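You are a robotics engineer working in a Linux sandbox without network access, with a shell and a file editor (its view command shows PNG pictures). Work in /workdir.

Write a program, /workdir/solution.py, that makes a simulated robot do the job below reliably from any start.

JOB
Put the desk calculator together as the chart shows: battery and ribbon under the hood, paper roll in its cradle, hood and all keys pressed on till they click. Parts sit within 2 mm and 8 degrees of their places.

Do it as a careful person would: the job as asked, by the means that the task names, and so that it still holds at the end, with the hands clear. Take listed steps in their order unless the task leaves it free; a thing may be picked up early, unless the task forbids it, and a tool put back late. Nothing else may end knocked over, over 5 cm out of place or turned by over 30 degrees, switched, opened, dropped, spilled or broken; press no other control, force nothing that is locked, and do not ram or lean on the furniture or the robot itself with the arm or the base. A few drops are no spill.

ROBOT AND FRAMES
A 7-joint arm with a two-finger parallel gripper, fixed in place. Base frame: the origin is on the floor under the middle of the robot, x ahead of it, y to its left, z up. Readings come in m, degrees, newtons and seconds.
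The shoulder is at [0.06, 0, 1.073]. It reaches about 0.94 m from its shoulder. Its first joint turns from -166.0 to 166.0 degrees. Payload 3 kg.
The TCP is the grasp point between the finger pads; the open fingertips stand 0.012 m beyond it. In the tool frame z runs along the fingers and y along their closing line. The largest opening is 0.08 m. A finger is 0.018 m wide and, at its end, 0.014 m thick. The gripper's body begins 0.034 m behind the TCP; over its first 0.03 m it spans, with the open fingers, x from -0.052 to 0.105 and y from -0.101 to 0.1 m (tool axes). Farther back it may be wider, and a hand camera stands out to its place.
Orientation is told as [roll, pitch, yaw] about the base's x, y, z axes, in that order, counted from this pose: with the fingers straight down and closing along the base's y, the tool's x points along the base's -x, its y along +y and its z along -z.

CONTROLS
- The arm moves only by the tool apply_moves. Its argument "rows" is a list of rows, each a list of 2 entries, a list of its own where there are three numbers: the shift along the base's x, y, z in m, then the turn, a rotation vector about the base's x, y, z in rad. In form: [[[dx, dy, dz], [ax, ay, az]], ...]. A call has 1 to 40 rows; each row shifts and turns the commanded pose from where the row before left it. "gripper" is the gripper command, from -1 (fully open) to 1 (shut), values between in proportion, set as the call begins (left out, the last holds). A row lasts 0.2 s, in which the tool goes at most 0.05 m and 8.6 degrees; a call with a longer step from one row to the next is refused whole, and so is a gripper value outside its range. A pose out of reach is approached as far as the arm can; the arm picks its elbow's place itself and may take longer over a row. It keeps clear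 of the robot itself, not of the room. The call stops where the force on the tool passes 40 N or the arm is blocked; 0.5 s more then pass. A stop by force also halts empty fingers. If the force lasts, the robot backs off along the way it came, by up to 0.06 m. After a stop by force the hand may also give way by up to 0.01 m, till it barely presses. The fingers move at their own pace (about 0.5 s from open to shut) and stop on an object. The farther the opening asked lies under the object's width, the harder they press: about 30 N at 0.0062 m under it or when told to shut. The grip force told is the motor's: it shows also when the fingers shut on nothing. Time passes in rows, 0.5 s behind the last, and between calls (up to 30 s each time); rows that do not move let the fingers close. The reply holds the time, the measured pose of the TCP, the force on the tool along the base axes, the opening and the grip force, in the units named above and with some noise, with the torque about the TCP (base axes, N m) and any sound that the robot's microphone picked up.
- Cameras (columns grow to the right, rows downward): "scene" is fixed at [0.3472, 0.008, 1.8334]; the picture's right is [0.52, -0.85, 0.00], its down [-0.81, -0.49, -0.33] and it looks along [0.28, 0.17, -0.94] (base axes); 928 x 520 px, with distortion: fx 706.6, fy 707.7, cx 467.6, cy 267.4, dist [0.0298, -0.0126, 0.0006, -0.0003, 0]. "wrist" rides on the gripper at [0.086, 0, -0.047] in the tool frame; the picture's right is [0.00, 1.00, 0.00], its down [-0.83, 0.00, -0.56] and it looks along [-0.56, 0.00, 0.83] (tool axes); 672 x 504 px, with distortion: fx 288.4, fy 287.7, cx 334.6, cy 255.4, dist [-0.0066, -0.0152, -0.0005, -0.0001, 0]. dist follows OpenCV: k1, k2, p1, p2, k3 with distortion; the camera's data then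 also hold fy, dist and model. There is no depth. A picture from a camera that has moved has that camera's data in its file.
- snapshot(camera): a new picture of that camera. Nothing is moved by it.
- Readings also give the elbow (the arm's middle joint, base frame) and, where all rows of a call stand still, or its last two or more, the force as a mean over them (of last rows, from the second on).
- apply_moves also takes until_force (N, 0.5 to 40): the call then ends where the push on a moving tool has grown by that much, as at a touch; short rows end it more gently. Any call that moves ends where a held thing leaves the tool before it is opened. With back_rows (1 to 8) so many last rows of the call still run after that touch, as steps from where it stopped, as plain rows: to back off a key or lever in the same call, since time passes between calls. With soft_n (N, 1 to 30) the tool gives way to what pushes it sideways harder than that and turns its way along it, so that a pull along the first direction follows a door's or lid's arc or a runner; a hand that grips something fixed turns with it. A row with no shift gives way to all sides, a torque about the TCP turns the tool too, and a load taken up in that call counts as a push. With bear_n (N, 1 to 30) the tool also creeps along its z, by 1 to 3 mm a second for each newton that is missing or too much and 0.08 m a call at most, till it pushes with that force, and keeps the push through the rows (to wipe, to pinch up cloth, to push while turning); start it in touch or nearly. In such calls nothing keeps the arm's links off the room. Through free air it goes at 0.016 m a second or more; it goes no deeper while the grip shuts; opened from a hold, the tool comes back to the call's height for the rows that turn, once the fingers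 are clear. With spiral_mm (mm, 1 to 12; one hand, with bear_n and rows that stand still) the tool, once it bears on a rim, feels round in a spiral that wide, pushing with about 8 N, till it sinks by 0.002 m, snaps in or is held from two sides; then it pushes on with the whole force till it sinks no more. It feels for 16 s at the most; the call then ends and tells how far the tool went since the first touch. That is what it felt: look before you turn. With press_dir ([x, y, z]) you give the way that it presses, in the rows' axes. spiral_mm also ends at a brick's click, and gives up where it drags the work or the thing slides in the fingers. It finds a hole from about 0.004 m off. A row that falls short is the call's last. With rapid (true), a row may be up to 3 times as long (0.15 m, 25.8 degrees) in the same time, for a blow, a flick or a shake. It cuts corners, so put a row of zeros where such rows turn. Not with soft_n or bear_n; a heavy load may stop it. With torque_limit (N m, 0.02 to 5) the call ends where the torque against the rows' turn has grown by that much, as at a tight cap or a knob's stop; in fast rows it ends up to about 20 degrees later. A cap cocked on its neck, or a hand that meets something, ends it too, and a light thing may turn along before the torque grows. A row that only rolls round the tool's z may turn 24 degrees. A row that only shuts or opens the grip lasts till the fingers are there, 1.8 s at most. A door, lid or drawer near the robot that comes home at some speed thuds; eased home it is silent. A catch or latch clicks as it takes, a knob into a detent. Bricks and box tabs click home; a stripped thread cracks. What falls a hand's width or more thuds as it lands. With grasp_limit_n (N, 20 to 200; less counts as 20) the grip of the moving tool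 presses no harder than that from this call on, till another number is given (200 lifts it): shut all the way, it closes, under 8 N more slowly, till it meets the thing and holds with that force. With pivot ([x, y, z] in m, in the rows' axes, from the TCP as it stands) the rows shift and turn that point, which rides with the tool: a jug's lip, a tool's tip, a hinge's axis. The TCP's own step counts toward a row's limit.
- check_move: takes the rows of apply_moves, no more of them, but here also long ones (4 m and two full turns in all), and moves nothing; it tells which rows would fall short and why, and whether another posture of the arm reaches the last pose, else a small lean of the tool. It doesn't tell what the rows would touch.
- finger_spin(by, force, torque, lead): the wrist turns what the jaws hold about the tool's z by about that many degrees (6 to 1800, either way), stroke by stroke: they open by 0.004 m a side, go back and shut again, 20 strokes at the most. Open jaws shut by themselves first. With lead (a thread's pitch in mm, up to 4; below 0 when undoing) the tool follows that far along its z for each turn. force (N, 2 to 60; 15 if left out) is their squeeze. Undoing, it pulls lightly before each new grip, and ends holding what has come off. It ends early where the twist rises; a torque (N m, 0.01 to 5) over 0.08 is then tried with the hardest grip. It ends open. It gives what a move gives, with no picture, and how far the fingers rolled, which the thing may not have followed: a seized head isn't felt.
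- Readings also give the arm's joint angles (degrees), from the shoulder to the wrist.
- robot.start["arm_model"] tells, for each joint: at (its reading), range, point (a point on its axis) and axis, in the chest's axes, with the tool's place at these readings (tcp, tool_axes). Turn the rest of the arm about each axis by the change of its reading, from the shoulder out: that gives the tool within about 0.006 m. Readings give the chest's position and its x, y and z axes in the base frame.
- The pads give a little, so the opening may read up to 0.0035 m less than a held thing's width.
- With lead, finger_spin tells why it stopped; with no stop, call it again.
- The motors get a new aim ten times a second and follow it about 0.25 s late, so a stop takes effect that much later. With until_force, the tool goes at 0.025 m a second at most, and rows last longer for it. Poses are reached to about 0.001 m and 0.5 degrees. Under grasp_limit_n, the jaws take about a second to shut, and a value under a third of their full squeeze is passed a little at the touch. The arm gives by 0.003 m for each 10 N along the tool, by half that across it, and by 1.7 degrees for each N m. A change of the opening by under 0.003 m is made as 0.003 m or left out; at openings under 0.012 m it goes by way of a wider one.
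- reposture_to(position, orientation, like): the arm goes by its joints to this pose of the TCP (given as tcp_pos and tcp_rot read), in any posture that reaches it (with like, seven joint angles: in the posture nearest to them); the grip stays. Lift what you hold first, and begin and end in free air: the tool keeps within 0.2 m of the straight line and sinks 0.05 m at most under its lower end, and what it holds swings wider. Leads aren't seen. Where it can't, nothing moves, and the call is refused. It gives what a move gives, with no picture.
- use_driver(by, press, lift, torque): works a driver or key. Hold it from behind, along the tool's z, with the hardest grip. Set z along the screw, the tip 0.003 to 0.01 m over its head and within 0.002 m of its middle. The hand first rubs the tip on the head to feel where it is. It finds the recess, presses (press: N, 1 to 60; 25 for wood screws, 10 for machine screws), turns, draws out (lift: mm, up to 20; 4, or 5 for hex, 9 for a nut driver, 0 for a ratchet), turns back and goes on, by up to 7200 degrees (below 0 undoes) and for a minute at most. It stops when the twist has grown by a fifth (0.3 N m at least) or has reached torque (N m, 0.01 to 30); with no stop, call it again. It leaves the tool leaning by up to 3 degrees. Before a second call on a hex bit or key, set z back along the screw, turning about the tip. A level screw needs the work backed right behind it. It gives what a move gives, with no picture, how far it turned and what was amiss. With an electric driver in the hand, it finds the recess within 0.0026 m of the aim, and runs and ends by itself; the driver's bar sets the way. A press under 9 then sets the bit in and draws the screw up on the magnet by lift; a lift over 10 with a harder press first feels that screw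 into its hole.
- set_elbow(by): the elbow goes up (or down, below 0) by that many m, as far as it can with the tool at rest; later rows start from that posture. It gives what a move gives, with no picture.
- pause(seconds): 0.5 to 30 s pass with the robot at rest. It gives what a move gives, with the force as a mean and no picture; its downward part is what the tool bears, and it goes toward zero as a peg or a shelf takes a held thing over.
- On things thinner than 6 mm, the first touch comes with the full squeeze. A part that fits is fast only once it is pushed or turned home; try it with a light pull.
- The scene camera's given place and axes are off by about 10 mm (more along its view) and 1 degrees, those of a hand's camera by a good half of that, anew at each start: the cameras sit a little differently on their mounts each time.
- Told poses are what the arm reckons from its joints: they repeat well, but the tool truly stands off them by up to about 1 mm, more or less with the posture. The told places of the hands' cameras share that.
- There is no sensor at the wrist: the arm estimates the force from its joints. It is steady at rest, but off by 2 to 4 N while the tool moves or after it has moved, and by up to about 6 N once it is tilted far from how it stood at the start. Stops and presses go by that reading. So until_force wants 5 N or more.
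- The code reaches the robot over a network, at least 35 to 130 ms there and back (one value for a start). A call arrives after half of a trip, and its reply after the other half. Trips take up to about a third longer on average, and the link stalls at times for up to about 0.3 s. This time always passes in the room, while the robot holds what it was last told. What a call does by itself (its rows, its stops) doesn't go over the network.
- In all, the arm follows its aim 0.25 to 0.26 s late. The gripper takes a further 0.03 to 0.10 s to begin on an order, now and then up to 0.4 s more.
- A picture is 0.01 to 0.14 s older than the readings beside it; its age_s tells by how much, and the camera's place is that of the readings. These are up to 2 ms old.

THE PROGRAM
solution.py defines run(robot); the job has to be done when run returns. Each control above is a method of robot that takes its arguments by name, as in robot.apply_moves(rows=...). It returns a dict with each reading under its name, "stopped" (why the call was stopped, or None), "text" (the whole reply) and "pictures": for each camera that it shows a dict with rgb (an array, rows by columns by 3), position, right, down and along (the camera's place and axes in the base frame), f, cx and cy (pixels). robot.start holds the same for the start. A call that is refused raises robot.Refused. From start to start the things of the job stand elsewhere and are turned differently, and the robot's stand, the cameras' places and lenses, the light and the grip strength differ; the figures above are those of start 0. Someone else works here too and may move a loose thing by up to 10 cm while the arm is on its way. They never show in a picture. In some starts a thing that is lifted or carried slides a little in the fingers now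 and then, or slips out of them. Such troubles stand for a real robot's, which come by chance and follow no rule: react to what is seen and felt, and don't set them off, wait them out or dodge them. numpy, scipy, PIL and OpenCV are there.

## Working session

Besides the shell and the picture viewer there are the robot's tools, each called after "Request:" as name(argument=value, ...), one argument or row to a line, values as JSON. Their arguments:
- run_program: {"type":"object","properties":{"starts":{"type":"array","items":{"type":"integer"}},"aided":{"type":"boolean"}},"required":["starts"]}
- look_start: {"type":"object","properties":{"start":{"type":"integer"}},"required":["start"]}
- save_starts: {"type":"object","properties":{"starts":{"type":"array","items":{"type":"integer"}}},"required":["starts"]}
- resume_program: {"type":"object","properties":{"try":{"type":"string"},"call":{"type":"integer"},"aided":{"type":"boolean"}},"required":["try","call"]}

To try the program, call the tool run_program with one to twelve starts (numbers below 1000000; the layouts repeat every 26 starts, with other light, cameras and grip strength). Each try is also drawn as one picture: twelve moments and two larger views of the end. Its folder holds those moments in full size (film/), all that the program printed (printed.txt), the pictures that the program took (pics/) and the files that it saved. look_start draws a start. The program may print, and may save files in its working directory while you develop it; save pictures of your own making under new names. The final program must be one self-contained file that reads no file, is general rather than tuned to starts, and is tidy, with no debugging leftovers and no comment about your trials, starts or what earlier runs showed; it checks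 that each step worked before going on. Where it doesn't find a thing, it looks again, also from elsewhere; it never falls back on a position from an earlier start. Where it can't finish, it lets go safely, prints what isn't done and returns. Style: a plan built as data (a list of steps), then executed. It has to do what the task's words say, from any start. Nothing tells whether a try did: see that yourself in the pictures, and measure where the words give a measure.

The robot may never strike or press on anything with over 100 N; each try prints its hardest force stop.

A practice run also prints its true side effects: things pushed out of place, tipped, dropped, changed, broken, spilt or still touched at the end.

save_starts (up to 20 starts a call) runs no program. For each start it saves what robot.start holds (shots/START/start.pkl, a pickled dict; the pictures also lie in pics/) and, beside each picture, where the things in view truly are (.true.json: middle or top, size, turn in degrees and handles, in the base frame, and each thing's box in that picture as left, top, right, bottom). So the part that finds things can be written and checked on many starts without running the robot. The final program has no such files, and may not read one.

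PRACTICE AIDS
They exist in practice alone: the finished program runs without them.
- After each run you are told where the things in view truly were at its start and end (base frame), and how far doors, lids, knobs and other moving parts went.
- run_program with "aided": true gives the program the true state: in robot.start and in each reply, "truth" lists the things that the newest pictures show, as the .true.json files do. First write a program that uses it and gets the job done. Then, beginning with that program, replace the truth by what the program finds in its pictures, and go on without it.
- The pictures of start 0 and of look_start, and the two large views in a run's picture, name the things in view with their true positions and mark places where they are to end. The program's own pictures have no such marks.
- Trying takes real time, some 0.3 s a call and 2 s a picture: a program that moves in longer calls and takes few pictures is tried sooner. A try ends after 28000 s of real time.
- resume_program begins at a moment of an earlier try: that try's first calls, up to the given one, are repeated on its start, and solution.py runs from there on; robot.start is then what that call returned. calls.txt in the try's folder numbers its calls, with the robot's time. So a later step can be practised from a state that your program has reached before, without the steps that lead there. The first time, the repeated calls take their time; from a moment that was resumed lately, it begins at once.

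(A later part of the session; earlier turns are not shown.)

Request:
run_program(
  starts=[41,42,43,44,45,46,47,48,49,50,51,52],
  aided=true,
)

```text
start 41: the program ran to its end; ended at 2185 s after 788 calls; force stops 0; side effects: none; picture: runs/028_start41/film.png
truly, at the start (base frame, m): desk calculator middle [0.615, 0.247, 0.813], turned -45.0 degrees; block battery middle [0.711, 0.051, 0.789], turned 39.0 degrees; ribbon cassette middle [0.804, 0.172, 0.789], turned -142.0 degrees; calculator paper roll middle [0.393, 0.52, 0.802], turned -56.0 degrees; seven keycap middle [0.314, 0.454, 0.787], turned -9.0 degrees; eight keycap middle [0.817, 0.033, 0.787], turned 164.0 degrees; nine keycap middle [0.492, 0.451, 0.787], turned -176.0 degrees; clear keycap middle [0.461, 0.308, 0.787], turned 108.0 degrees; four keycap middle [0.84, 0.075, 0.787], turned 72.0 degrees; five keycap middle [0.333, 0.388, 0.787], turned 129.0 degrees; six keycap middle [0.756, -0.039, 0.787], turned -54.0 degrees; subtotal keycap middle [0.816, -0.099, 0.787], turned -75.0 degrees; one keycap middle [0.51, 0.386, 0.787], turned -141.0 degrees; two keycap middle [0.914, 0.071, 0.787], turned -73.0 degrees; three keycap middle [0.404, 0.295, 0.787], turned 85.0 degrees; add keycap middle [0.546, 0.466, 0.787], turned -109.0 degrees
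truly, at the end (base frame, m): 
fit the 0: test drop
fit the C: test drop
fit the C: the hand cannot get at the C
fit the ST: a move was stopped: stopped in row 6: the held thing left the tool; the commanded pose is now the measured one
fit the 7: test drop
fit the 8: test drop
fit the 4: test drop
fit the 3: test drop
Traceback (most recent call last):
  File "solution.py", line 1858, in run
    try: _run(robot)
         ~~~~^^^^^^^
  File "solution.py", line 1763, in run
    if carry_out(step, job):
       ~~~~~~~~~^^^^^^^^^^^
  File "solution.py", line 1751, in carry_out
    trouble = attempt(step.task, step.action, job, *step.arguments)
  File "solution.py", line 1742, in attempt
    action(*arguments)
    ~~~~~~^^^^^^^^^^^^
  File "solution.py", line 1813, in g
    if time.time()-T0>CAP: raise RuntimeError('time cap')
                           ^^^^^^^^^^^^^^^^^^^^^^^^^^^^^^
RuntimeError: time cap

seated 16 real 3611

start 42: the program ran to its end; ended at 2136 s after 822 calls; force stops 0; side effects: none; picture: runs/028_start42/film.png
truly, at the start (base frame, m): desk calculator middle [0.544, 0.318, 0.813], turned -45.0 degrees; block battery middle [0.734, 0.239, 0.789], turned 59.0 degrees; ribbon cassette middle [0.832, -0.047, 0.789], turned 141.0 degrees; calculator paper roll middle [0.325, 0.574, 0.802], turned -110.0 degrees; seven keycap middle [0.263, 0.446, 0.787], turned -41.0 degrees; eight keycap middle [0.594, 0.136, 0.787], turned -113.0 degrees; nine keycap middle [0.353, 0.641, 0.787], turned 95.0 degrees; clear keycap middle [0.394, 0.548, 0.787], turned 63.0 degrees; four keycap middle [0.769, 0.101, 0.787], turned 25.0 degrees; five keycap middle [0.467, 0.521, 0.787], turned 138.0 degrees; six keycap middle [0.643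, 0.092, 0.787], turned 147.0 degrees; subtotal keycap middle [0.722, 0.096, 0.787], turned 139.0 degrees; one keycap middle [0.381, 0.476, 0.787], turned -52.0 degrees; two keycap middle [0.777, 0.156, 0.787], turned 25.0 degrees; three keycap middle [0.391, 0.416, 0.787], turned 22.0 degrees; add keycap middle [0.441, 0.454, 0.787], turned -155.0 degrees
truly, at the end (base frame, m): desk calculator middle [0.545, 0.318, 0.813], turned -45.0 degrees; block battery middle [0.545, 0.226, 0.825], turned -44.0 degrees; ribbon cassette middle [0.583, 0.262, 0.825], turned -45.0 degrees; calculator paper roll middle [0.638, 0.318, 0.842], turned 135.0 degrees; seven keycap middle [0.49, 0.376, 0.828], turned -45.0 degrees; eight keycap middle [0.51, 0.357, 0.828], turned -45.0 degrees; nine keycap middle [0.53, 0.337, 0.828], turned -45.0 degrees; clear keycap middle [0.55, 0.317, 0.828], turned -45.0 degrees; four keycap middle [0.47, 0.357, 0.828], turned -45.0 degrees; five keycap middle [0.49, 0.337, 0.828], turned -44.0 degrees; six keycap middle [0.51, 0.317, 0.828], turned -45.0 degrees; subtotal keycap middle [0.53, 0.297, 0.828], turned -44.0 degrees; one keycap middle [0.451, 0.337, 0.828], turned -45.0 degrees; two keycap middle [0.47, 0.317, 0.828], turned -45.0 degrees; three keycap middle [0.49, 0.297, 0.828], turned -47.0 degrees; add keycap middle [0.5, 0.268, 0.828], turned -45.0 degrees
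fit the 1: test drop
fit the 00: a move was stopped: stopped in row 8: the held thing left the tool; the commanded pose is now the measured one
fit the 4: test drop
fit the 6: test drop
fit the 3: test drop
The calculator is put together.
seated 18 real 3546

start 43: the program ran to its end; ended at 2124 s after 759 calls; force stops 0; side effects: none; picture: runs/028_start43/film.png
truly, at the start (base frame, m): desk calculator middle [0.544, 0.389, 0.813], turned -45.0 degrees; block battery middle [0.642, 0.221, 0.789], turned -11.0 degrees; ribbon cassette middle [0.744, 0.183, 0.789], turned 59.0 degrees; calculator paper roll middle [0.282, 0.647, 0.802], turned -78.0 degrees; seven keycap middle [0.396, 0.576, 0.787], turned 74.0 degrees; eight keycap middle [0.866, 0.194, 0.787], turned 34.0 degrees; nine keycap middle [0.51, 0.545, 0.787], turned 129.0 degrees; clear keycap middle [0.371, 0.629, 0.787], turned -75.0 degrees; four keycap middle [0.448, 0.304, 0.787], turned 155.0 degrees; five keycap middle [0.462, 0.601, 0.787], turned 84.0 degrees; six keycap middle [0.825, 0.236, 0.787], turned 152.0 degrees; subtotal keycap middle [0.621, 0.152, 0.787], turned -95.0 degrees; one keycap middle [0.31, 0.566, 0.787], turned 21.0 degrees; two keycap middle [0.729, 0.122, 0.787], turned -42.0 degrees; three keycap middle [0.224, 0.575, 0.787], turned -37.0 degrees; add keycap middle [0.341, 0.52, 0.787], turned 17.0 degrees
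truly, at the end (base frame, m): desk calculator middle [0.568, 0.369, 0.813], turned -45.0 degrees; block battery middle [0.568, 0.277, 0.825], turned -45.0 degrees; ribbon cassette middle [0.605, 0.312, 0.825], turned -45.0 degrees; calculator paper roll middle [0.661, 0.368, 0.842], turned 135.0 degrees; seven keycap middle [0.514, 0.428, 0.828], turned -46.0 degrees; eight keycap middle [0.614, 0.365, 0.823], turned -160.0 degrees; nine keycap middle [0.553, 0.388, 0.828], turned -45.0 degrees; clear keycap middle [0.573, 0.368, 0.828], turned -45.0 degrees; four keycap middle [0.448, 0.304, 0.787], turned 155.0 degrees; five keycap middle [0.462, 0.601, 0.787], turned 84.0 degrees; six keycap middle [0.825, 0.236, 0.787], turned 152.0 degrees; subtotal keycap middle [0.553, 0.348, 0.828], turned -45.0 degrees; one keycap middle [0.474, 0.388, 0.828], turned -45.0 degrees; two keycap middle [0.493, 0.368, 0.828], turned -45.0 degrees; three keycap middle [0.224, 0.575, 0.787], turned -37.0 degrees; add keycap middle [0.523, 0.319, 0.828], turned -45.0 degrees
measure how the hand's camera sits: the views of the calculator do not agree
fit the ST: test drop
fit the 7: test drop
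fit the 8: test drop
817, in g
    r=f(self,*a,**k)
  File "solution.py", line 1419, in find
    self.survey(part)
    ~~~~~~~~~~~^^^^^^
  File "solution.py", line 1817, in g
    r=f(self,*a,**k)
  File "solution.py", line 1351, in survey
    desk.notice(pictures[-len(STATIONS):], wanted)
    ~~~~~~~~~~~^^^^^^^^^^^^^^^^^^^^^^^^^^^^^^^^^^^
  File "solution.py", line 1841, in notice
    try: return _n(self,p,*a)
                ~~^^^^^^^^^^^
  File "solution.py", line 1813, in g
    if time.time()-T0>CAP: raise RuntimeError('time cap')
                           ^^^^^^^^^^^^^^^^^^^^^^^^^^^^^^
RuntimeError: time cap

seated 13 real 3619

start 44: the program ran to its end; ended at 1819 s after 711 calls; force stops 0; side effects: none; picture: runs/028_start44/film.png
truly, at the start (base frame, m): desk calculator middle [0.403, 0.53, 0.813], turned -45.0 degrees; block battery middle [0.593, 0.44, 0.789], turned -31.0 degrees; ribbon cassette middle [0.647, 0.372, 0.789], turned -10.0 degrees; calculator paper roll middle [0.203, 0.808, 0.802], turned 60.0 degrees; seven keycap middle [0.138, 0.65, 0.787], turned 32.0 degrees; eight keycap middle [0.505, 0.407, 0.787], turned 1.0 degrees; nine keycap middle [0.374, 0.688, 0.787], turned -138.0 degrees; clear keycap middle [0.34, 0.744, 0.787], turned 95.0 degrees; four keycap middle [0.725, 0.297, 0.787], turned -85.0 degrees; five keycap middle [0.253, 0.718, 0.787], turned 103.0 degrees; six keycap middle [0.541, 0.302, 0.787], turned 105.0 degrees; subtotal keycap middle [0.527, 0.442, 0.787], turned 63.0 degrees; one keycap middle [0.169, 0.691, 0.787], turned -173.0 degrees; two keycap middle [0.46, 0.315, 0.787], turned 164.0 degrees; three keycap middle [0.293, 0.778, 0.787], turned 166.0 degrees; add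 keycap middle [0.211, 0.646, 0.787], turned 55.0 degrees
truly, at the end (base frame, m): desk calculator middle [0.403, 0.529, 0.813], turned -45.0 degrees; block battery middle [0.402, 0.437, 0.825], turned -45.0 degrees; ribbon cassette middle [0.439, 0.473, 0.825], turned -45.0 degrees; calculator paper roll middle [0.496, 0.528, 0.842], turned -45.0 degrees; seven keycap middle [0.349, 0.588, 0.828], turned -45.0 degrees; eight keycap middle [0.368, 0.568, 0.828], turned -45.0 degrees; nine keycap middle [0.388, 0.548, 0.828], turned -45.0 degrees; clear keycap middle [0.408, 0.528, 0.828], turned -45.0 degrees; four keycap middle [0.329, 0.568, 0.828], turned -45.0 degrees; five keycap middle [0.348, 0.548, 0.828], turned -45.0 degrees; six keycap middle [0.368, 0.528, 0.828], turned -45.0 degrees; subtotal keycap middle [0.388, 0.508, 0.828], turned -45.0 degrees; one keycap middle [0.309, 0.549, 0.828], turned -46.0 degrees; two keycap middle [0.328, 0.529, 0.828], turned -45.0 degrees; three keycap middle [0.348, 0.509, 0.828], turned -47.0 degrees; add keycap middle [0.358, 0.479, 0.828], turned -45.0 degrees
fit the ribbon: the ribbon does not go in
fit the 0: test drop
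fit the ST: test drop
fit the 6: test drop
fit the 3: test drop
fit the 5: test drop
The calculator is put together.
seated 18 real 3025

start 45: the program did not end by itself; ended at 988 s after 469 calls; force stops 0; side effects: none; picture: runs/028_start45/film.png
truly, at the start (base frame, m): desk calculator middle [0.615, 0.247, 0.813], turned -45.0 degrees; block battery middle [0.837, 0.062, 0.789], turned 20.0 degrees; ribbon cassette middle [0.73, 0.024, 0.789], turned 138.0 degrees; calculator paper roll middle [0.331, 0.459, 0.802], turned -178.0 degrees; seven keycap middle [0.56, 0.419, 0.787], turned -86.0 degrees; eight keycap middle [0.718, 0.078, 0.787], turned -49.0 degrees; nine keycap middle [0.4, 0.427, 0.787], turned -49.0 degrees; clear keycap middle [0.371, 0.36, 0.787], turned 139.0 degrees; four keycap middle [0.699, 0.123, 0.787], turned -43.0 degrees; five keycap middle [0.422, 0.35, 0.787], turned 79.0 degrees; six keycap middle [0.483, 0.367, 0.787], turned 16.0 degrees; subtotal keycap middle [0.741, 0.17, 0.787], turned -31.0 degrees; one keycap middle [0.415, 0.469, 0.787], turned 164.0 degrees; two keycap middle [0.667, 0.076, 0.787], turned 55.0 degrees; three keycap middle [0.49, 0.468, 0.787], turned 29.0 degrees; add keycap middle [0.457, 0.414, 0.787], turned -55.0 degrees
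truly, at the end (base frame, m): desk calculator middle [0.566, 0.214, 0.813], turned -43.0 degrees; ribbon cassette middle [0.605, 0.16, 0.825], turned -43.0 degrees; calculator paper roll middle [0.66, 0.217, 0.842], turned 137.0 degrees; seven keycap middle [0.51, 0.271, 0.828], turned -43.0 degrees; eight keycap middle [0.59, 0.204, 0.823], turned -43.0 degrees; nine keycap middle [0.551, 0.233, 0.828], turned -43.0 degrees; clear keycap middle [0.571, 0.214, 0.828], turned -45.0 degrees; four keycap middle [0.699, 0.123, 0.787], turned -43.0 degrees; five keycap middle [0.422, 0.35, 0.787], turned 79.0 degrees; six keycap middle [0.483, 0.367, 0.787], turned 16.0 degrees; subtotal keycap middle [0.552, 0.193, 0.828], turned -43.0 degrees; one keycap middle [0.472, 0.23, 0.828], turned -44.0 degrees; two keycap middle [0.492, 0.211, 0.828], turned -43.0 degrees; three keycap middle [0.49, 0.468, 0.787], turned 29.0 degrees; add keycap middle [0.524, 0.163, 0.828], turned -43.0 degrees; zero keycap middle [0.463, 0.2, 0.828], turned -43.0 degrees
measure how the hand's camera sits: the views of the calculator do not agree
fit the 2: test drop
fit the 8: test drop

start 46: the program did not end by itself; ended at 679 s after 333 calls; force stops 0; side effects: none; picture: runs/028_start46/film.png
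truly, at the start (base frame, m): desk calculator middle [0.58, 0.283, 0.813], turned -45.0 degrees; block battery middle [0.643, 0.142, 0.789], turned -48.0 degrees; ribbon cassette middle [0.679, 0.09, 0.789], turned -136.0 degrees; calculator paper roll middle [0.376, 0.569, 0.802], turned 151.0 degrees; seven keycap middle [0.313, 0.44, 0.787], turned -156.0 degrees; eight keycap middle [0.772, 0.228, 0.787], turned 99.0 degrees; nine keycap middle [0.509, 0.418, 0.787], turned -4.0 degrees; clear keycap middle [0.302, 0.496, 0.787], turned 39.0 degrees; four keycap middle [0.631, 0.059, 0.787], turned 137.0 degrees; five keycap middle [0.463, 0.388, 0.787], turned -147.0 degrees; six keycap middle [0.779, -0.045, 0.787], turned -104.0 degrees; subtotal keycap middle [0.734, 0.152, 0.787], turned 151.0 degrees; one keycap middle [0.537, 0.481, 0.787], turned -14.0 degrees; two keycap middle [0.84, -0.074, 0.787], turned 53.0 degrees; three keycap middle [0.393, 0.322, 0.787], turned -41.0 degrees; add keycap middle [0.406, 0.422, 0.787], turned -138.0 degrees
truly, at the end (base frame, m): desk calculator middle [0.58, 0.283, 0.813], turned -45.0 degrees; block battery middle [0.58, 0.19, 0.825], turned -45.0 degrees; ribbon cassette middle [0.618, 0.227, 0.825], turned -45.0 degrees; calculator paper roll middle [0.673, 0.283, 0.842], turned -45.0 degrees; seven keycap middle [0.313, 0.44, 0.787], turned -156.0 degrees; eight keycap middle [0.772, 0.228, 0.787], turned 99.0 degrees; nine keycap middle [0.509, 0.418, 0.787], turned -4.0 degrees; clear keycap middle [0.302, 0.496, 0.787], turned 39.0 degrees; four keycap middle [0.631, 0.059, 0.787], turned 137.0 degrees; five keycap middle [0.463, 0.388, 0.787], turned -147.0 degrees; six keycap middle [0.779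, -0.045, 0.787], turned -104.0 degrees; subtotal keycap middle [0.734, 0.152, 0.787], turned 151.0 degrees; one keycap middle [0.486, 0.302, 0.828], turned -45.0 degrees; two keycap middle [0.506, 0.282, 0.828], turned -45.0 degrees; three keycap middle [0.393, 0.322, 0.787], turned -41.0 degrees; add keycap middle [0.535, 0.233, 0.828], turned -45.0 degrees
fit the 00: test drop

start 47: the program ran to its end; ended at 2111 s after 797 calls; force stops 0; side effects: none; picture: runs/028_start47/film.png
truly, at the start (base frame, m): desk calculator middle [0.403, 0.389, 0.813], turned -45.0 degrees; block battery middle [0.501, 0.171, 0.789], turned -146.0 degrees; ribbon cassette middle [0.646, 0.26, 0.789], turned -179.0 degrees; calculator paper roll middle [0.144, 0.58, 0.802], turned 48.0 degrees; seven keycap middle [0.245, 0.571, 0.787], turned 44.0 degrees; eight keycap middle [0.509, 0.281, 0.787], turned -102.0 degrees; nine keycap middle [0.215, 0.593, 0.787], turned -119.0 degrees; clear keycap middle [0.24, 0.448, 0.787], turned 132.0 degrees; four keycap middle [0.581, 0.294, 0.787], turned 5.0 degrees; five keycap middle [0.206, 0.414, 0.787], turned 3.0 degrees; six keycap middle [0.268, 0.344, 0.787], turned -137.0 degrees; subtotal keycap middle [0.543, 0.229, 0.787], turned -174.0 degrees; one keycap middle [0.203, 0.687, 0.787], turned 47.0 degrees; two keycap middle [0.579, 0.058, 0.787], turned -122.0 degrees; three keycap middle [0.146, 0.512, 0.787], turned -52.0 degrees; add keycap middle [0.325, 0.533, 0.787], turned -74.0 degrees
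truly, at the end (base frame, m): desk calculator middle [0.403, 0.389, 0.813], turned -45.0 degrees; block battery middle [0.404, 0.296, 0.825], turned -45.0 degrees; ribbon cassette middle [0.44, 0.333, 0.825], turned -45.0 degrees; calculator paper roll middle [0.496, 0.389, 0.842], turned -45.0 degrees; seven keycap middle [0.348, 0.447, 0.828], turned -45.0 degrees; eight keycap middle [0.368, 0.427, 0.828], turned -45.0 degrees; nine keycap middle [0.388, 0.408, 0.828], turned -43.0 degrees; clear keycap middle [0.408, 0.388, 0.828], turned -45.0 degrees; four keycap middle [0.329, 0.427, 0.828], turned -45.0 degrees; five keycap middle [0.263, 0.413, 0.787], turned -45.0 degrees; six keycap middle [0.368, 0.388, 0.828], turned -45.0 degrees; subtotal keycap middle [0.388, 0.368, 0.828], turned -45.0 degrees; one keycap middle [0.309, 0.407, 0.828], turned -45.0 degrees; two keycap middle [0.329, 0.388, 0.828], turned -45.0 degrees; three keycap middle [0.348, 0.368, 0.828], turned -45.0 degrees; add keycap middle [0.358, 0.338, 0.828], turned -47.0 degrees
fit the 1: test drop
fit the 00: test drop
fit the 9: a move was stopped: stopped in row 4: the held thing left the tool; the commanded pose is now the measured one
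fit the ST: test drop
fit the 7: test drop
fit the 6: test drop
fit the 3: test drop
fit the 5: test drop
self.study(part, sighting.frame) for sighting in sightings if sighting.score > 0.4)
               ~~~~~~~~~~^^^^^^^^^^^^^^^^^^^^^^
  File "solution.py", line 1817, in g
    r=f(self,*a,**k)
  File "solution.py", line 1432, in study
    if part in desk.notice(pictures, part):
               ~~~~~~~~~~~^^^^^^^^^^^^^^^^
  File "solution.py", line 1841, in notice
    try: return _n(self,p,*a)
                ~~^^^^^^^^^^^
  File "solution.py", line 1813, in g
    if time.time()-T0>CAP: raise RuntimeError('time cap')
                           ^^^^^^^^^^^^^^^^^^^^^^^^^^^^^^
RuntimeError: time cap

seated 17 real 3601

start 48: the program ran to its end; ended at 2185 s after 808 calls; force stops 0; side effects: none; picture: runs/028_start48/film.png
truly, at the start (base frame, m): desk calculator middle [0.615, 0.318, 0.813], turned -45.0 degrees; block battery middle [0.837, 0.195, 0.789], turned -118.0 degrees; ribbon cassette middle [0.78, 0.035, 0.789], turned -113.0 degrees; calculator paper roll middle [0.452, 0.588, 0.802], turned 136.0 degrees; seven keycap middle [0.394, 0.536, 0.787], turned -3.0 degrees; eight keycap middle [0.769, 0.153, 0.787], turned 107.0 degrees; nine keycap middle [0.492, 0.465, 0.787], turned -40.0 degrees; clear keycap middle [0.568, 0.478, 0.787], turned -155.0 degrees; four keycap middle [0.602, 0.149, 0.787], turned 41.0 degrees; five keycap middle [0.482, 0.391, 0.787], turned -86.0 degrees; six keycap middle [0.693, 0.197, 0.787], turned -74.0 degrees; subtotal keycap middle [0.782, 0.267, 0.787], turned 133.0 degrees; one keycap middle [0.36, 0.492, 0.787], turned -16.0 degrees; two keycap middle [0.649, 0.138, 0.787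], turned 5.0 degrees; three keycap middle [0.453, 0.487, 0.787], turned -59.0 degrees; add keycap middle [0.44, 0.421, 0.787], turned -15.0 degrees
truly, at the end (base frame, m): desk calculator middle [0.615, 0.318, 0.813], turned -45.0 degrees; block battery middle [0.615, 0.225, 0.825], turned -45.0 degrees; ribbon cassette middle [0.653, 0.262, 0.825], turned -45.0 degrees; calculator paper roll middle [0.708, 0.318, 0.842], turned -45.0 degrees; seven keycap middle [0.56, 0.376, 0.828], turned -45.0 degrees; eight keycap middle [0.58, 0.357, 0.828], turned -45.0 degrees; nine keycap middle [0.6, 0.337, 0.828], turned -45.0 degrees; clear keycap middle [0.62, 0.317, 0.828], turned -45.0 degrees; four keycap middle [0.541, 0.356, 0.828], turned -46.0 degrees; five keycap middle [0.56, 0.337, 0.828], turned -45.0 degrees; six keycap middle [0.58, 0.317, 0.828], turned -45.0 degrees; subtotal keycap middle [0.6, 0.297, 0.828], turned -45.0 degrees; one keycap middle [0.521, 0.337, 0.828], turned -45.0 degrees; two keycap middle [0.541, 0.317, 0.828], turned -44.0 degrees; three keycap middle [0.561, 0.297, 0.828], turned -43.0 degrees; add keycap middle [0.57, 0.267, 0.828], turned -45.0 degrees
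fit the 1: test drop
fit the ADD: test drop
fit the 7: test drop
fit the 8: test drop
fit the 4: test drop
fit the 6: test drop
fit the 3: test drop
The calculator is put together.
seated 18 real 3551

start 49: the program ran to its end; ended at 2202 s after 781 calls; force stops 0; side effects: none; picture: runs/028_start49/film.png
truly, at the start (base frame, m): desk calculator middle [0.31, 0.56, 0.813], turned 0.0 degrees; block battery middle [0.61, 0.438, 0.789], turned 61.0 degrees; ribbon cassette middle [0.501, 0.635, 0.789], turned -75.0 degrees; calculator paper roll middle [0.01, 0.636, 0.802], turned -169.0 degrees; seven keycap middle [0.045, 0.559, 0.787], turned -157.0 degrees; eight keycap middle [0.677, 0.652, 0.787], turned 0.0 degrees; nine keycap middle [-0.038, 0.568, 0.787], turned -33.0 degrees; clear keycap middle [0.003, 0.582, 0.787], turned 180.0 degrees; four keycap middle [0.773, 0.501, 0.787], turned -177.0 degrees; five keycap middle [0.176, 0.447, 0.787], turned -14.0 degrees; six keycap middle [0.522, 0.496, 0.787], turned -129.0 degrees; subtotal keycap middle [0.453, 0.581, 0.787], turned -143.0 degrees; one keycap middle [0.122, 0.66, 0.787], turned 155.0 degrees; two keycap middle [0.728, 0.594, 0.787], turned 54.0 degrees; three keycap middle [0.161, 0.601, 0.787], turned 151.0 degrees; add keycap middle [0.034, 0.502, 0.787], turned 120.0 degrees
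truly, at the end (base frame, m): desk calculator middle [0.31, 0.56, 0.813], turned 0.0 degrees; block battery middle [0.376, 0.495, 0.825], turned 0.0 degrees; ribbon cassette middle [0.377, 0.547, 0.825], turned 0.0 degrees; calculator paper roll middle [0.376, 0.626, 0.842], turned -180.0 degrees; seven keycap middle [0.23, 0.563, 0.828], turned 0.0 degrees; eight keycap middle [0.301, 0.562, 0.842], turned 4.0 degrees; nine keycap middle [0.286, 0.563, 0.828], turned 0.0 degrees; clear keycap middle [0.314, 0.563, 0.828], turned -1.0 degrees; four keycap middle [0.23, 0.535, 0.828], turned 2.0 degrees; five keycap middle [0.176, 0.447, 0.787], turned -14.0 degrees; six keycap middle [0.156, 0.542, 0.787], turned 0.0 degrees; subtotal keycap middle [0.314, 0.535, 0.828], turned 0.0 degrees; one keycap middle [0.23, 0.507, 0.828], turned -1.0 degrees; two keycap middle [0.258, 0.507, 0.828], turned 0.0 degrees; three keycap middle [0.161, 0.601, 0.787], turned 151.0 degrees; add keycap middle [0.314, 0.493, 0.828], turned 0.0 degrees
fit the 2: a move was stopped: stopped in row 17: the held thing left the tool; the commanded pose is now the measured one
fit the 2: test drop
fit the 0: test drop
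fit the ST: test drop
fit the 7: test drop
fit the 8: test drop
fit the 8: the hand cannot get at the 8
get clear: the arm fell short of a pose
fit the 8: the hand cannot get at the 8
get clear: the arm fell short of a pose
fit the 8: the hand cannot get at the 8
get clear: the arm fell short of a pose
fit the 4: test drop
fit the 6: a move was stopped: stopped in row 9: the held thing left the tool; the commanded pose is now the measured one
fit the 6: the hand met something
fit the 6: the hand met something
Traceback (most recent call last):
  File "solution.py", line 1858, in run
    try: _run(robot)
         ~~~~^^^^^^^
  File "solution.py", line 1763, in run
    if carry_out(step, job):
       ~~~~~~~~~^^^^^^^^^^^
  File "solution.py", line 1751, in carry_out
    trouble = attempt(step.task, step.action, job, *step.arguments)
  File "solution.py", line 1742, in attempt
    action(*arguments)
    ~~~~~~^^^^^^^^^^^^
  File "solution.py", line 1813, in g
    if time.time()-T0>CAP: raise RuntimeError('time cap')
                           ^^^^^^^^^^^^^^^^^^^^^^^^^^^^^^
RuntimeError: time cap

seated 14 real 3600

start 50: the program ran to its end; ended at 1940 s after 670 calls; force stops 0; side effects: none; picture: runs/028_start50/film.png
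truly, at the start (base frame, m): desk calculator middle [0.403, 0.46, 0.813], turned -45.0 degrees; block battery middle [0.493, 0.242, 0.789], turned 118.0 degrees; ribbon cassette middle [0.667, 0.321, 0.789], turned -44.0 degrees; calculator paper roll middle [0.113, 0.685, 0.802], turned -15.0 degrees; seven keycap middle [0.325, 0.656, 0.787], turned -19.0 degrees; eight keycap middle [0.424, 0.284, 0.787], turned 13.0 degrees; nine keycap middle [0.257, 0.606, 0.787], turned 45.0 degrees; clear keycap middle [0.211, 0.644, 0.787], turned 170.0 degrees; four keycap middle [0.715, 0.252, 0.787], turned 52.0 degrees; five keycap middle [0.276, 0.53, 0.787], turned -56.0 degrees; six keycap middle [0.558, 0.35, 0.787], turned 56.0 degrees; subtotal keycap middle [0.51, 0.183, 0.787], turned 100.0 degrees; one keycap middle [0.274, 0.723, 0.787], turned 162.0 degrees; two keycap middle [0.531, 0.385, 0.787], turned -20.0 degrees; three keycap middle [0.239, 0.492, 0.787], turned 94.0 degrees; add keycap middle [0.193, 0.731, 0.787], turned -1.0 degrees
truly, at the end (base frame, m): desk calculator middle [0.403, 0.458, 0.813], turned -44.0 degrees; block battery middle [0.405, 0.366, 0.825], turned -45.0 degrees; ribbon cassette middle [0.441, 0.404, 0.825], turned -44.0 degrees; calculator paper roll middle [0.497, 0.459, 0.842], turned 136.0 degrees; seven keycap middle [0.348, 0.517, 0.828], turned -44.0 degrees; eight keycap middle [0.391, 0.413, 0.823], turned -44.0 degrees; nine keycap middle [0.388, 0.477, 0.828], turned -44.0 degrees; clear keycap middle [0.408, 0.458, 0.828], turned -43.0 degrees; four keycap middle [0.35, 0.429, 0.832], turned -19.0 degrees; five keycap middle [0.276, 0.53, 0.787], turned -56.0 degrees; six keycap middle [0.448, 0.412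, 0.849], turned -44.0 degrees; subtotal keycap middle [0.388, 0.438, 0.828], turned -44.0 degrees; one keycap middle [0.309, 0.477, 0.828], turned -45.0 degrees; two keycap middle [0.329, 0.457, 0.828], turned -45.0 degrees; three keycap middle [0.239, 0.492, 0.787], turned 94.0 degrees; add keycap middle [0.359, 0.408, 0.828], turned -45.0 degrees
fit the 7: test drop
fit the 8: test drop
fit the 8: the hand cannot get at the 8
fit the 8: the hand cannot get at the 8
fit the 8: the hand cannot get at the 8
fit the 4: test drop
fit the 4: the hand cannot get at the 4
fit the 4: the hand cannot get at the 4
fit the 4: the hand cannot get at the 4
fit the 6: test drop
desk.lying[part]):
       ~~~~~~~~~~~~~~~~^^^^^^
  File "solution.py", line 1444, in look_closer
    there = self.study(part, last)
  File "solution.py", line 1817, in g
    r=f(self,*a,**k)
  File "solution.py", line 1432, in study
    if part in desk.notice(pictures, part):
               ~~~~~~~~~~~^^^^^^^^^^^^^^^^
  File "solution.py", line 1841, in notice
    try: return _n(self,p,*a)
                ~~^^^^^^^^^^^
  File "solution.py", line 1813, in g
    if time.time()-T0>CAP: raise RuntimeError('time cap')
                           ^^^^^^^^^^^^^^^^^^^^^^^^^^^^^^
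RuntimeError: time cap

seated 13 real 3618

start 51: the program ran to its end; ended at 141 s after 92 calls; force stops 0; side effects: none; picture: runs/028_start51/film.png
truly, at the start (base frame, m): desk calculator middle [0.26, 0.61, 0.813], turned 0.0 degrees; block battery middle [0.531, 0.539, 0.789], turned 14.0 degrees; ribbon cassette middle [0.584, 0.71, 0.789], turned -147.0 degrees; calculator paper roll middle [-0.108, 0.598, 0.802], turned 28.0 degrees; seven keycap middle [0.063, 0.622, 0.787], turned -56.0 degrees; eight keycap middle [0.72, 0.594, 0.787], turned -31.0 degrees; nine keycap middle [0.004, 0.693, 0.787], turned -158.0 degrees; clear keycap middle [0.059, 0.54, 0.787], turned -146.0 degrees; four keycap middle [0.45, 0.562, 0.787], turned 115.0 degrees; five keycap middle [0.107, 0.571, 0.787], turned 169.0 degrees; six keycap middle [0.117, 0.652, 0.787], turned 173.0 degrees; subtotal keycap middle [0.481, 0.605, 0.787], turned 174.0 degrees; one keycap middle [0.438, 0.619, 0.787], turned 151.0 degrees; two keycap middle [0.398, 0.569, 0.787], turned 66.0 degrees; three keycap middle [-0.066, 0.684, 0.787], turned 16.0 degrees; add keycap middle [-0.089, 0.517, 0.787], turned 46.0 degrees
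truly, at the end (base frame, m): desk calculator middle [0.243, 0.564, 0.813], turned 1.0 degrees; block battery middle [0.31, 0.501, 0.825], turned 1.0 degrees; ribbon cassette middle [0.584, 0.71, 0.789], turned -147.0 degrees; calculator paper roll middle [-0.108, 0.598, 0.802], turned 28.0 degrees; seven keycap middle [0.063, 0.622, 0.787], turned -56.0 degrees; eight keycap middle [0.72, 0.594, 0.787], turned -31.0 degrees; nine keycap middle [0.004, 0.693, 0.787], turned -158.0 degrees; clear keycap middle [0.059, 0.54, 0.787], turned -146.0 degrees; four keycap middle [0.45, 0.562, 0.787], turned 115.0 degrees; five keycap middle [0.107, 0.571, 0.787], turned 169.0 degrees; six keycap middle [0.117, 0.652, 0.787], turned 173.0 degrees; subtotal keycap middle [0.481, 0.605, 0.787], turned 174.0 degrees; one keycap middle [0.438, 0.619, 0.787], turned 151.0 degrees; two keycap middle [0.398, 0.569, 0.787], turned 66.0 degrees; three keycap middle [-0.066, 0.684, 0.787], turned 16.0 degrees; add keycap middle [-0.089, 0.517, 0.787], turned 46.0 degrees
measure how the hand's camera sits: the views of the calculator do not agree
fit the ribbon: the hand cannot get at the ribbon
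fit the ribbon: the hand cannot get at the ribbon
fit the ribbon: the hand cannot get at the ribbon
fit the ribbon: the hand cannot get at the ribbon
fit the ribbon: the hand cannot get at the ribbon
fit the ribbon: the hand cannot get at the ribbon
fit the ribbon: the hand cannot get at the ribbon
fit the ribbon: the hand cannot get at the ribbon
Not done: fit the ribbon; fit the hood; fit the roll; fit the 1; fit the 2; fit the 0; fit the ADD; fit the 00; fit the C; fit the 9; fit the ST; fit the 7; fit the 8; fit the 4; fit the 6; fit the 3; fit the 5; look the calculator over
seated 1 real 239

start 52: the program did not end by itself; ended at 920 s after 316 calls; force stops 0; side effects: none; picture: runs/028_start52/film.png
truly, at the start (base frame, m): desk calculator middle [0.615, 0.247, 0.813], turned -45.0 degrees; block battery middle [0.913, -0.118, 0.789], turned 123.0 degrees; ribbon cassette middle [0.733, 0.138, 0.789], turned -75.0 degrees; calculator paper roll middle [0.365, 0.435, 0.802], turned -60.0 degrees; seven keycap middle [0.417, 0.492, 0.787], turned -141.0 degrees; eight keycap middle [0.742, 0.042, 0.787], turned 135.0 degrees; nine keycap middle [0.414, 0.363, 0.787], turned -60.0 degrees; clear keycap middle [0.492, 0.323, 0.787], turned 44.0 degrees; four keycap middle [0.952, -0.039, 0.787], turned 132.0 degrees; five keycap middle [0.412, 0.302, 0.787], turned -52.0 degrees; six keycap middle [0.8, 0.159, 0.787], turned 169.0 degrees; subtotal keycap middle [0.588, 0.092, 0.787], turned -8.0 degrees; one keycap middle [0.436, 0.534, 0.787], turned 5.0 degrees; two keycap middle [0.937, 0.015, 0.787], turned -134.0 degrees; three keycap middle [0.501, 0.404, 0.787], turned -5.0 degrees; add keycap middle [0.52, 0.447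, 0.787], turned -146.0 degrees
truly, at the end (base frame, m): desk calculator middle [0.644, 0.257, 0.813], turned -45.0 degrees; block battery middle [0.645, 0.165, 0.825], turned -44.0 degrees; ribbon cassette middle [0.682, 0.202, 0.825], turned -45.0 degrees; calculator paper roll middle [0.365, 0.435, 0.802], turned -60.0 degrees; seven keycap middle [0.417, 0.492, 0.787], turned -141.0 degrees; eight keycap middle [0.742, 0.042, 0.787], turned 135.0 degrees; nine keycap middle [0.414, 0.363, 0.787], turned -60.0 degrees; clear keycap middle [0.492, 0.323, 0.787], turned 44.0 degrees; four keycap middle [0.952, -0.039, 0.787], turned 132.0 degrees; five keycap middle [0.412, 0.302, 0.787], turned -52.0 degrees; six keycap middle [0.8, 0.159, 0.787], turned 169.0 degrees; subtotal keycap middle [0.588, 0.092, 0.787], turned -8.0 degrees; one keycap middle [0.436, 0.534, 0.787], turned 5.0 degrees; two keycap middle [0.937, 0.015, 0.787], turned -134.0 degrees; three keycap middle [0.501, 0.404, 0.787], turned -5.0 degrees; add keycap middle [0.52, 0.447, 0.787], turned -146.0 degrees
measure how the hand's camera sits: the views of the calculator do not agree
```

```bash
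cd /workdir; nproc; free -g; for s in 45 46 52; do echo == $s; ls runs/028_start$s; tail -5 runs/028_start$s/printed.txt | cut -c1-300; tail -8 runs/028_start$s/dev.txt | cut -c1-200; done
```

```text
2
               total        used        free      shared  buff/cache   available
Mem:               3           0           3           0           0           3
Swap:              0           0           0
== 45
calls.txt
dev.txt
film
film.png
pics
printed.txt
solution.py
measure how the hand's camera sits: the views of the calculator do not agree
fit the 2: test drop
fit the 8: test drop
   #464 t984 n5 op80  [343.01 -13.31 170.84 | -0.1 0.1 40.8] e(-0.0 -0.4 -0.3) w80.0 F(0 2 -0) q(14 -25 -9)  
   #465 look 135
   #466 t986 n5 op80  [418.88 -57.57 171.07 | -0.3 0.0 34.8] e(-0.4 -0.4 -0.3) w80.0 F(0 1 0) q(4 -24 -7)  
   #467 look 136
   #468 t988 n5 op80  [369.88 6.44 170.67 | -0.2 0.1 40.3] e(-0.4 0.1 -0.5) w80.0 F(-0 1 0) q(9 -22 -6)  
   #469 look 137
     -> notice 3:0.95 5:0.94 4:0.95 6:0.92
    track_down:8 real 1645
== 46
calls.txt
dev.txt
film
film.png
pics
printed.txt
solution.py
fit the 00: test drop
   #328 t675 n6 op80  [345.68 -154.43 139.64 | -0.2 0.2 -166.4] e(0.4 0.2 -0.5) w80.1 F(-0 -0 -1) q(14 -23 -164)  
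   #329 look 110
   #330 t677 n7 op80  [475.01 -155.60 140.44 | 0.1 -0.0 -172.3] e(-0.2 0.1 0.2) w80.1 F(-0 -0 2) q(1 -22 -163)  
   #331 look 111
   #332 t679 n6 op80  [437.83 -66.83 140.05 | 0.2 0.1 -165.6] e(-0.3 0.2 -0.3) w80.1 F(1 -0 -0) q(4 -18 -161)  
   #333 look 112
     -> notice 4:0.85 3:0.91 C:0.97 ST:0.93 7:0.93 5:0.83 6:0.82 8:0.93 9:0.91
    track_down:00 real 1115
== 52
calls.txt
dev.txt
film
film.png
pics
printed.txt
solution.py
measure how the hand's camera sits: the views of the calculator do not agree
   #311 t915 n6 op80  [311.42 -193.27 140.79 | -0.2 0.0 115.8] e(-0.4 0.4 0.1) w79.9 F(0 1 1) q(0 -10 -84)  
   #312 look 129
   #313 t917 n7 op80  [441.20 -198.19 140.98 | 0.3 0.1 110.2] e(-0.5 0.3 0.1) w79.9 F(0 -0 1) q(-8 -12 -84)  
   #314 look 130
   #315 t920 n5 op80  [390.26 -120.28 141.17 | -0.3 0.3 116.7] e(-0.1 0.1 0.5) w79.9 F(0 1 1) q(-2 -10 -83)  
   #316 look 131
     -> notice C:0.95 0:0.93 8:0.96 00:0.89 5:0.89 ADD:0.90 2:0.90 3:0.94 ST:0.90 9:0.87 roll:0.99 4:0.93 7:0.96 1:0.90 6:0.84
     track_down:hood real 1873
```

```bash
cd /workdir; grep -v "^   #" runs/028_start52/dev.txt | cut -c1-230 | head -120
```

```text
 find_calculator real 0
     -> spot_chart ('0.85', '[791.93 257.09 780.00 | 0.0 0.0 -45.4]')
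  relocate_calculator real 4
     -> fit_calculator ('[-0.44 1.08 -1.80 | -0.0 0.0 -0.7]', 1.0, 162)
 calibrate real 10
  relocate_calculator real 10
     TROUBLE calibrate the views of the calculator do not agree
 recover real 52
 calibrate real 55
  relocate_calculator real 55
     -> calibrate (array([-0.97,  5.65,  1.58, -0.41,  0.08, -0.29]), '[644.50 256.61 780.77 | 0.0 0.0 -44.4]', '[104.94 103.55 -0.77 | 0.0 0.0 -0.9]')
 find_chart real 96
     -> spot_chart ('0.84', '[73.32 114.96 0.00 | 0.0 0.0 -2.1]')
     -> fit_calculator ('[-0.02 0.06 -0.58 | 0.0 -0.0 0.0]', 1.0, 121)
 survey real 106
     -> notice ribbon:0.87 0:0.88 C:0.92 5:0.82 4:0.89 ADD:0.95 hood:0.88 2:0.91 battery:0.92 8:0.96 6:0.95 roll:0.88 00:0.87 3:0.94 7:0.94 1:0.95 9:0.85 ST:0.85
 install:battery real 191
  pick:battery real 191
   approach:battery real 191
     -> plan_grip ('[0.82 3.06 20.20 | 0.0 -25.0 -105.0]', 'move', 45, 51)
     -> notice battery:0.91 4:0.97 2:0.86
     -> examine ('battery', 0.91, '[0.03 -0.14 -0.18 | 0.0 -0.1 -0.0]')
     -> examine ('battery', 0.89, '[0.17 0.30 0.20 | 0.0 -0.0 0.0]')
     -> pick [0.82 3.06 20.26 | 0.0 -25.0 -105.0]False
  set_down real 215
     -> free_place ('[799.72 62.96 780.19 | 0.0 0.0 93.0]', '[799.72 62.96 780.19 | 0.0 0.0 93.0]')
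  pick:battery real 228
   approach:battery real 228
     -> plan_grip ('[0.00 0.00 20.90 | 0.0 0.0 90.0]', 'seat', 38, 3)
     -> notice battery:0.98 ribbon:0.95 0:0.95 8:0.86 ST:0.93 6:0.96
     -> plan_grip ('[0.00 0.00 20.90 | 0.0 0.0 90.0]', 'seat', 38, 3)
     -> notice battery:0.98 ribbon:0.94 0:0.97 8:0.84 6:0.96 ST:0.93
     -> examine ('battery', 0.97, '[0.11 -0.02 0.25 | -0.1 -0.0 -0.0]')
     -> examine ('battery', 0.93, '[0.04 0.53 -0.65 | -0.1 -0.0 -0.1]')
     -> pick [0.00 0.11 20.67 | 0.0 0.0 90.0]True
  insert:battery real 249
     -> fit_part ('[-0.00 -0.65 -0.41 | -0.3 -0.1 -0.2]', 1.0, 0.77)
     -> fit_calculator ('[-0.09 -0.45 1.00 | 0.1 0.1 0.1]', 0.95, 83)
  inspect:battery real 264
     -> fit_calculator ('[0.03 0.11 0.26 | 0.0 0.0 -0.0]', 0.96, 137)
     -> fit_part ('[0.12 0.32 0.18 | -0.3 -0.3 -0.0]', 0.87, 0.97)
     -> seen_near_seat ('battery', True)
  press:battery real 265
   trim:battery real 268
  inspect:battery real 272
     -> fit_calculator ('[0.19 -0.05 -0.38 | 0.0 -0.0 -0.0]', 0.99, 148)
     -> fit_part ('[-0.10 0.37 -0.20 | 0.4 -0.1 0.1]', 0.83, 0.97)
     -> seen_near_seat ('battery', True)
 install:ribbon real 273
  pick:ribbon real 273
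   approach:ribbon real 273
     -> plan_grip ('[1.30 0.00 20.79 | 0.0 10.0 0.0]', 'move', 55, 15)
     -> notice ribbon:0.76 0:0.82 8:0.79 2:0.97 ST:0.95 6:0.97
     -> examine ('ribbon', 0.54, '[-0.01 -0.11 1.08 | 0.2 -0.1 -0.2]')
     -> examine ('ribbon', 0.67, '[-0.77 -0.04 0.22 | 0.0 0.0 -0.6]')
    study:ribbon real 284
     -> notice ribbon:0.82 0:0.86 8:0.92 6:0.93 ST:0.95
     -> study (True, '[733.43 137.39 779.80 | 0.0 -0.0 -74.9]', '[733.13 138.00 781.09 | 0.2 -0.0 -75.2]')
     -> plan_grip ('[0.00 0.00 20.90 | 0.0 0.0 180.0]', 'move', 49, 5)
     -> notice ribbon:0.74 6:0.97 ST:0.87
     -> examine ('ribbon', 0.95, '[0.15 0.19 -0.03 | 0.1 -0.1 0.1]')
     -> examine ('ribbon', 0.92, '[0.06 0.18 0.03 | 0.0 0.0 0.0]')
     -> pick [0.09 -0.00 20.98 | 0.0 0.0 180.0]False
  set_down real 315
     -> free_place ('[739.72 122.96 781.07 | 0.0 0.0 -75.2]', '[739.72 122.96 781.07 | 0.0 0.0 -75.2]')
  pick:ribbon real 320
   approach:ribbon real 320
     -> plan_grip ('[0.00 0.00 20.90 | 0.0 0.0 90.0]', 'seat', 35, 4)
     -> notice ribbon:0.89 0:0.80 6:0.96 8:0.85 2:0.93
     -> examine ('ribbon', 0.92, '[-0.19 -0.08 0.88 | -0.0 -0.0 -0.2]')
     -> examine ('ribbon', 0.93, '[-0.11 0.18 -0.18 | -0.1 -0.0 -0.1]')
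     -> pick [0.00 0.07 20.44 | 0.0 0.0 90.0]True
  insert:ribbon real 331
     -> fit_part ('[0.21 -0.12 -0.06 | 0.2 -0.3 -0.3]', 0.48, 0.64)
     -> fit_calculator ('[0.02 -0.02 -0.17 | 0.0 0.0 -0.0]', 0.99, 101)
  inspect:ribbon real 341
     -> fit_calculator ('[0.09 0.27 0.02 | -0.0 0.0 0.0]', 0.98, 130)
     -> fit_part ('[0.51 0.68 -0.24 | 0.7 -0.4 -0.3]', 0.55, 0.92)
     -> seen_near_seat ('ribbon', True)
  press:ribbon real 342
   trim:ribbon real 345
  inspect:ribbon real 348
     -> fit_calculator ('[-0.29 0.09 -0.28 | -0.0 -0.0 -0.0]', 0.99, 134)
     -> fit_part ('[0.31 0.40 -0.26 | 0.3 -0.4 -0.2]', 0.59, 0.93)
     -> seen_near_seat ('ribbon', True)
 install:hood real 349
  pick:hood real 349
   approach:hood real 349
     -> plan_grip ('[0.00 0.00 24.70 | 0.0 0.0 -90.0]', 'seat', 63, 6)
     -> notice hood:0.92 0:0.98 2:0.97 4:0.94 8:0.97
     -> examine ('hood', 0.92, '[-0.02 0.01 -0.26 | -0.0 0.0 -0.1]')
     -> examine ('hood', 0.92, '[-0.02 0.08 0.00 | -0.0 0.0 -0.0]')
     -> pick [0.00 0.15 24.39 | 0.0 0.0 -90.0]True
  insert:hood real 360
     -> fit_part ('[-0.20 0.26 -0.21 | -0.0 -0.0 0.2]', 0.82, -0.05)
     -> fit_calculator ('[0.21 -0.38 0.40 | 0.0 -0.0 0.1]', 0.91, 52)
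  inspect:hood real 374
     -> fit_calculator ('[-0.05 0.16 -0.13 | 0.0 0.0 -0.1]', 0.98, 101)
     -> fit_part ('[-0.42 0.32 0.79 | 1.8 0.4 0.8]', 0.27, 0.03)
     -> seen_near_seat ('hood', False)
   study:hood real 375
     -> notice 0:0.90 ST:0.92 6:0.93 8:0.86 00:0.74
     -> hunt [('0.20', '[650.93 196.60 859.96 | 1.0 -61.7 -45.2]'), ('0.15', '[634.60 203.11 892.06 | -46.1 -35.3 -172.3]'), ('0.14', '[687.88 157.19 891.99 | -45.1 -34.5 18.1]')]
     -> study (False, '[662.89 182.14 817.89 | 0.1 0.1 -44.3]', 'None')
   find:hood real 404
     -> notice 0:0.89 8:0.82 ST:0.85 6:0.92
     -> notice 3:0.82 ST:0.96
     -> notice 6:0.94 ST:0.88
     -> notice 8:0.81 ST:0.91
    track_down:hood real 432
     -> hunt [('0.53', '[568.51 47.62 807.06 | 2.9 -87.6 -137.6]'), ('0.52', '[587.49 27.70 805.84 | -8.9 -84.9 -126.8]'), ('0.42', '[792.63 275.62 870.31 | 86.8 1.5 -39.0]')]
     study:hood real 444
     -> notice 8:0.91 0:0.94 ST:0.90
     -> hunt [('0.33', '[562.95 82.52 844.96 | -0.1 17.9 -134.9]'), ('0.28', '[588.47 78.44 841.08 | 5.7 87.9 -129.2]'), ('0.28', '[609.37 60.16 835.96 | 0.0 80.3 -134.8]')]
     -> study (False, '[568.51 47.62 807.06 | 2.9 -87.6 -137.6]', 'None')
     study:hood real 505
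     -> notice 0:0.96 ST:0.94 8:0.90
     -> hunt [('0.38', '[618.07 52.36 834.87 | -11.4 84.2 -146.6]'), ('0.35', '[612.30 8.59 827.75 | -2.1 -66.2 -133.2]'), ('0.35', '[567.53 51.12 854.77 | 6.5 -89.0 -141.3]')]
     -> study (False, '[587.49 27.70 805.84 | -8.9 -84.9 -126.8]', 'None')
     study:hood real 575
```

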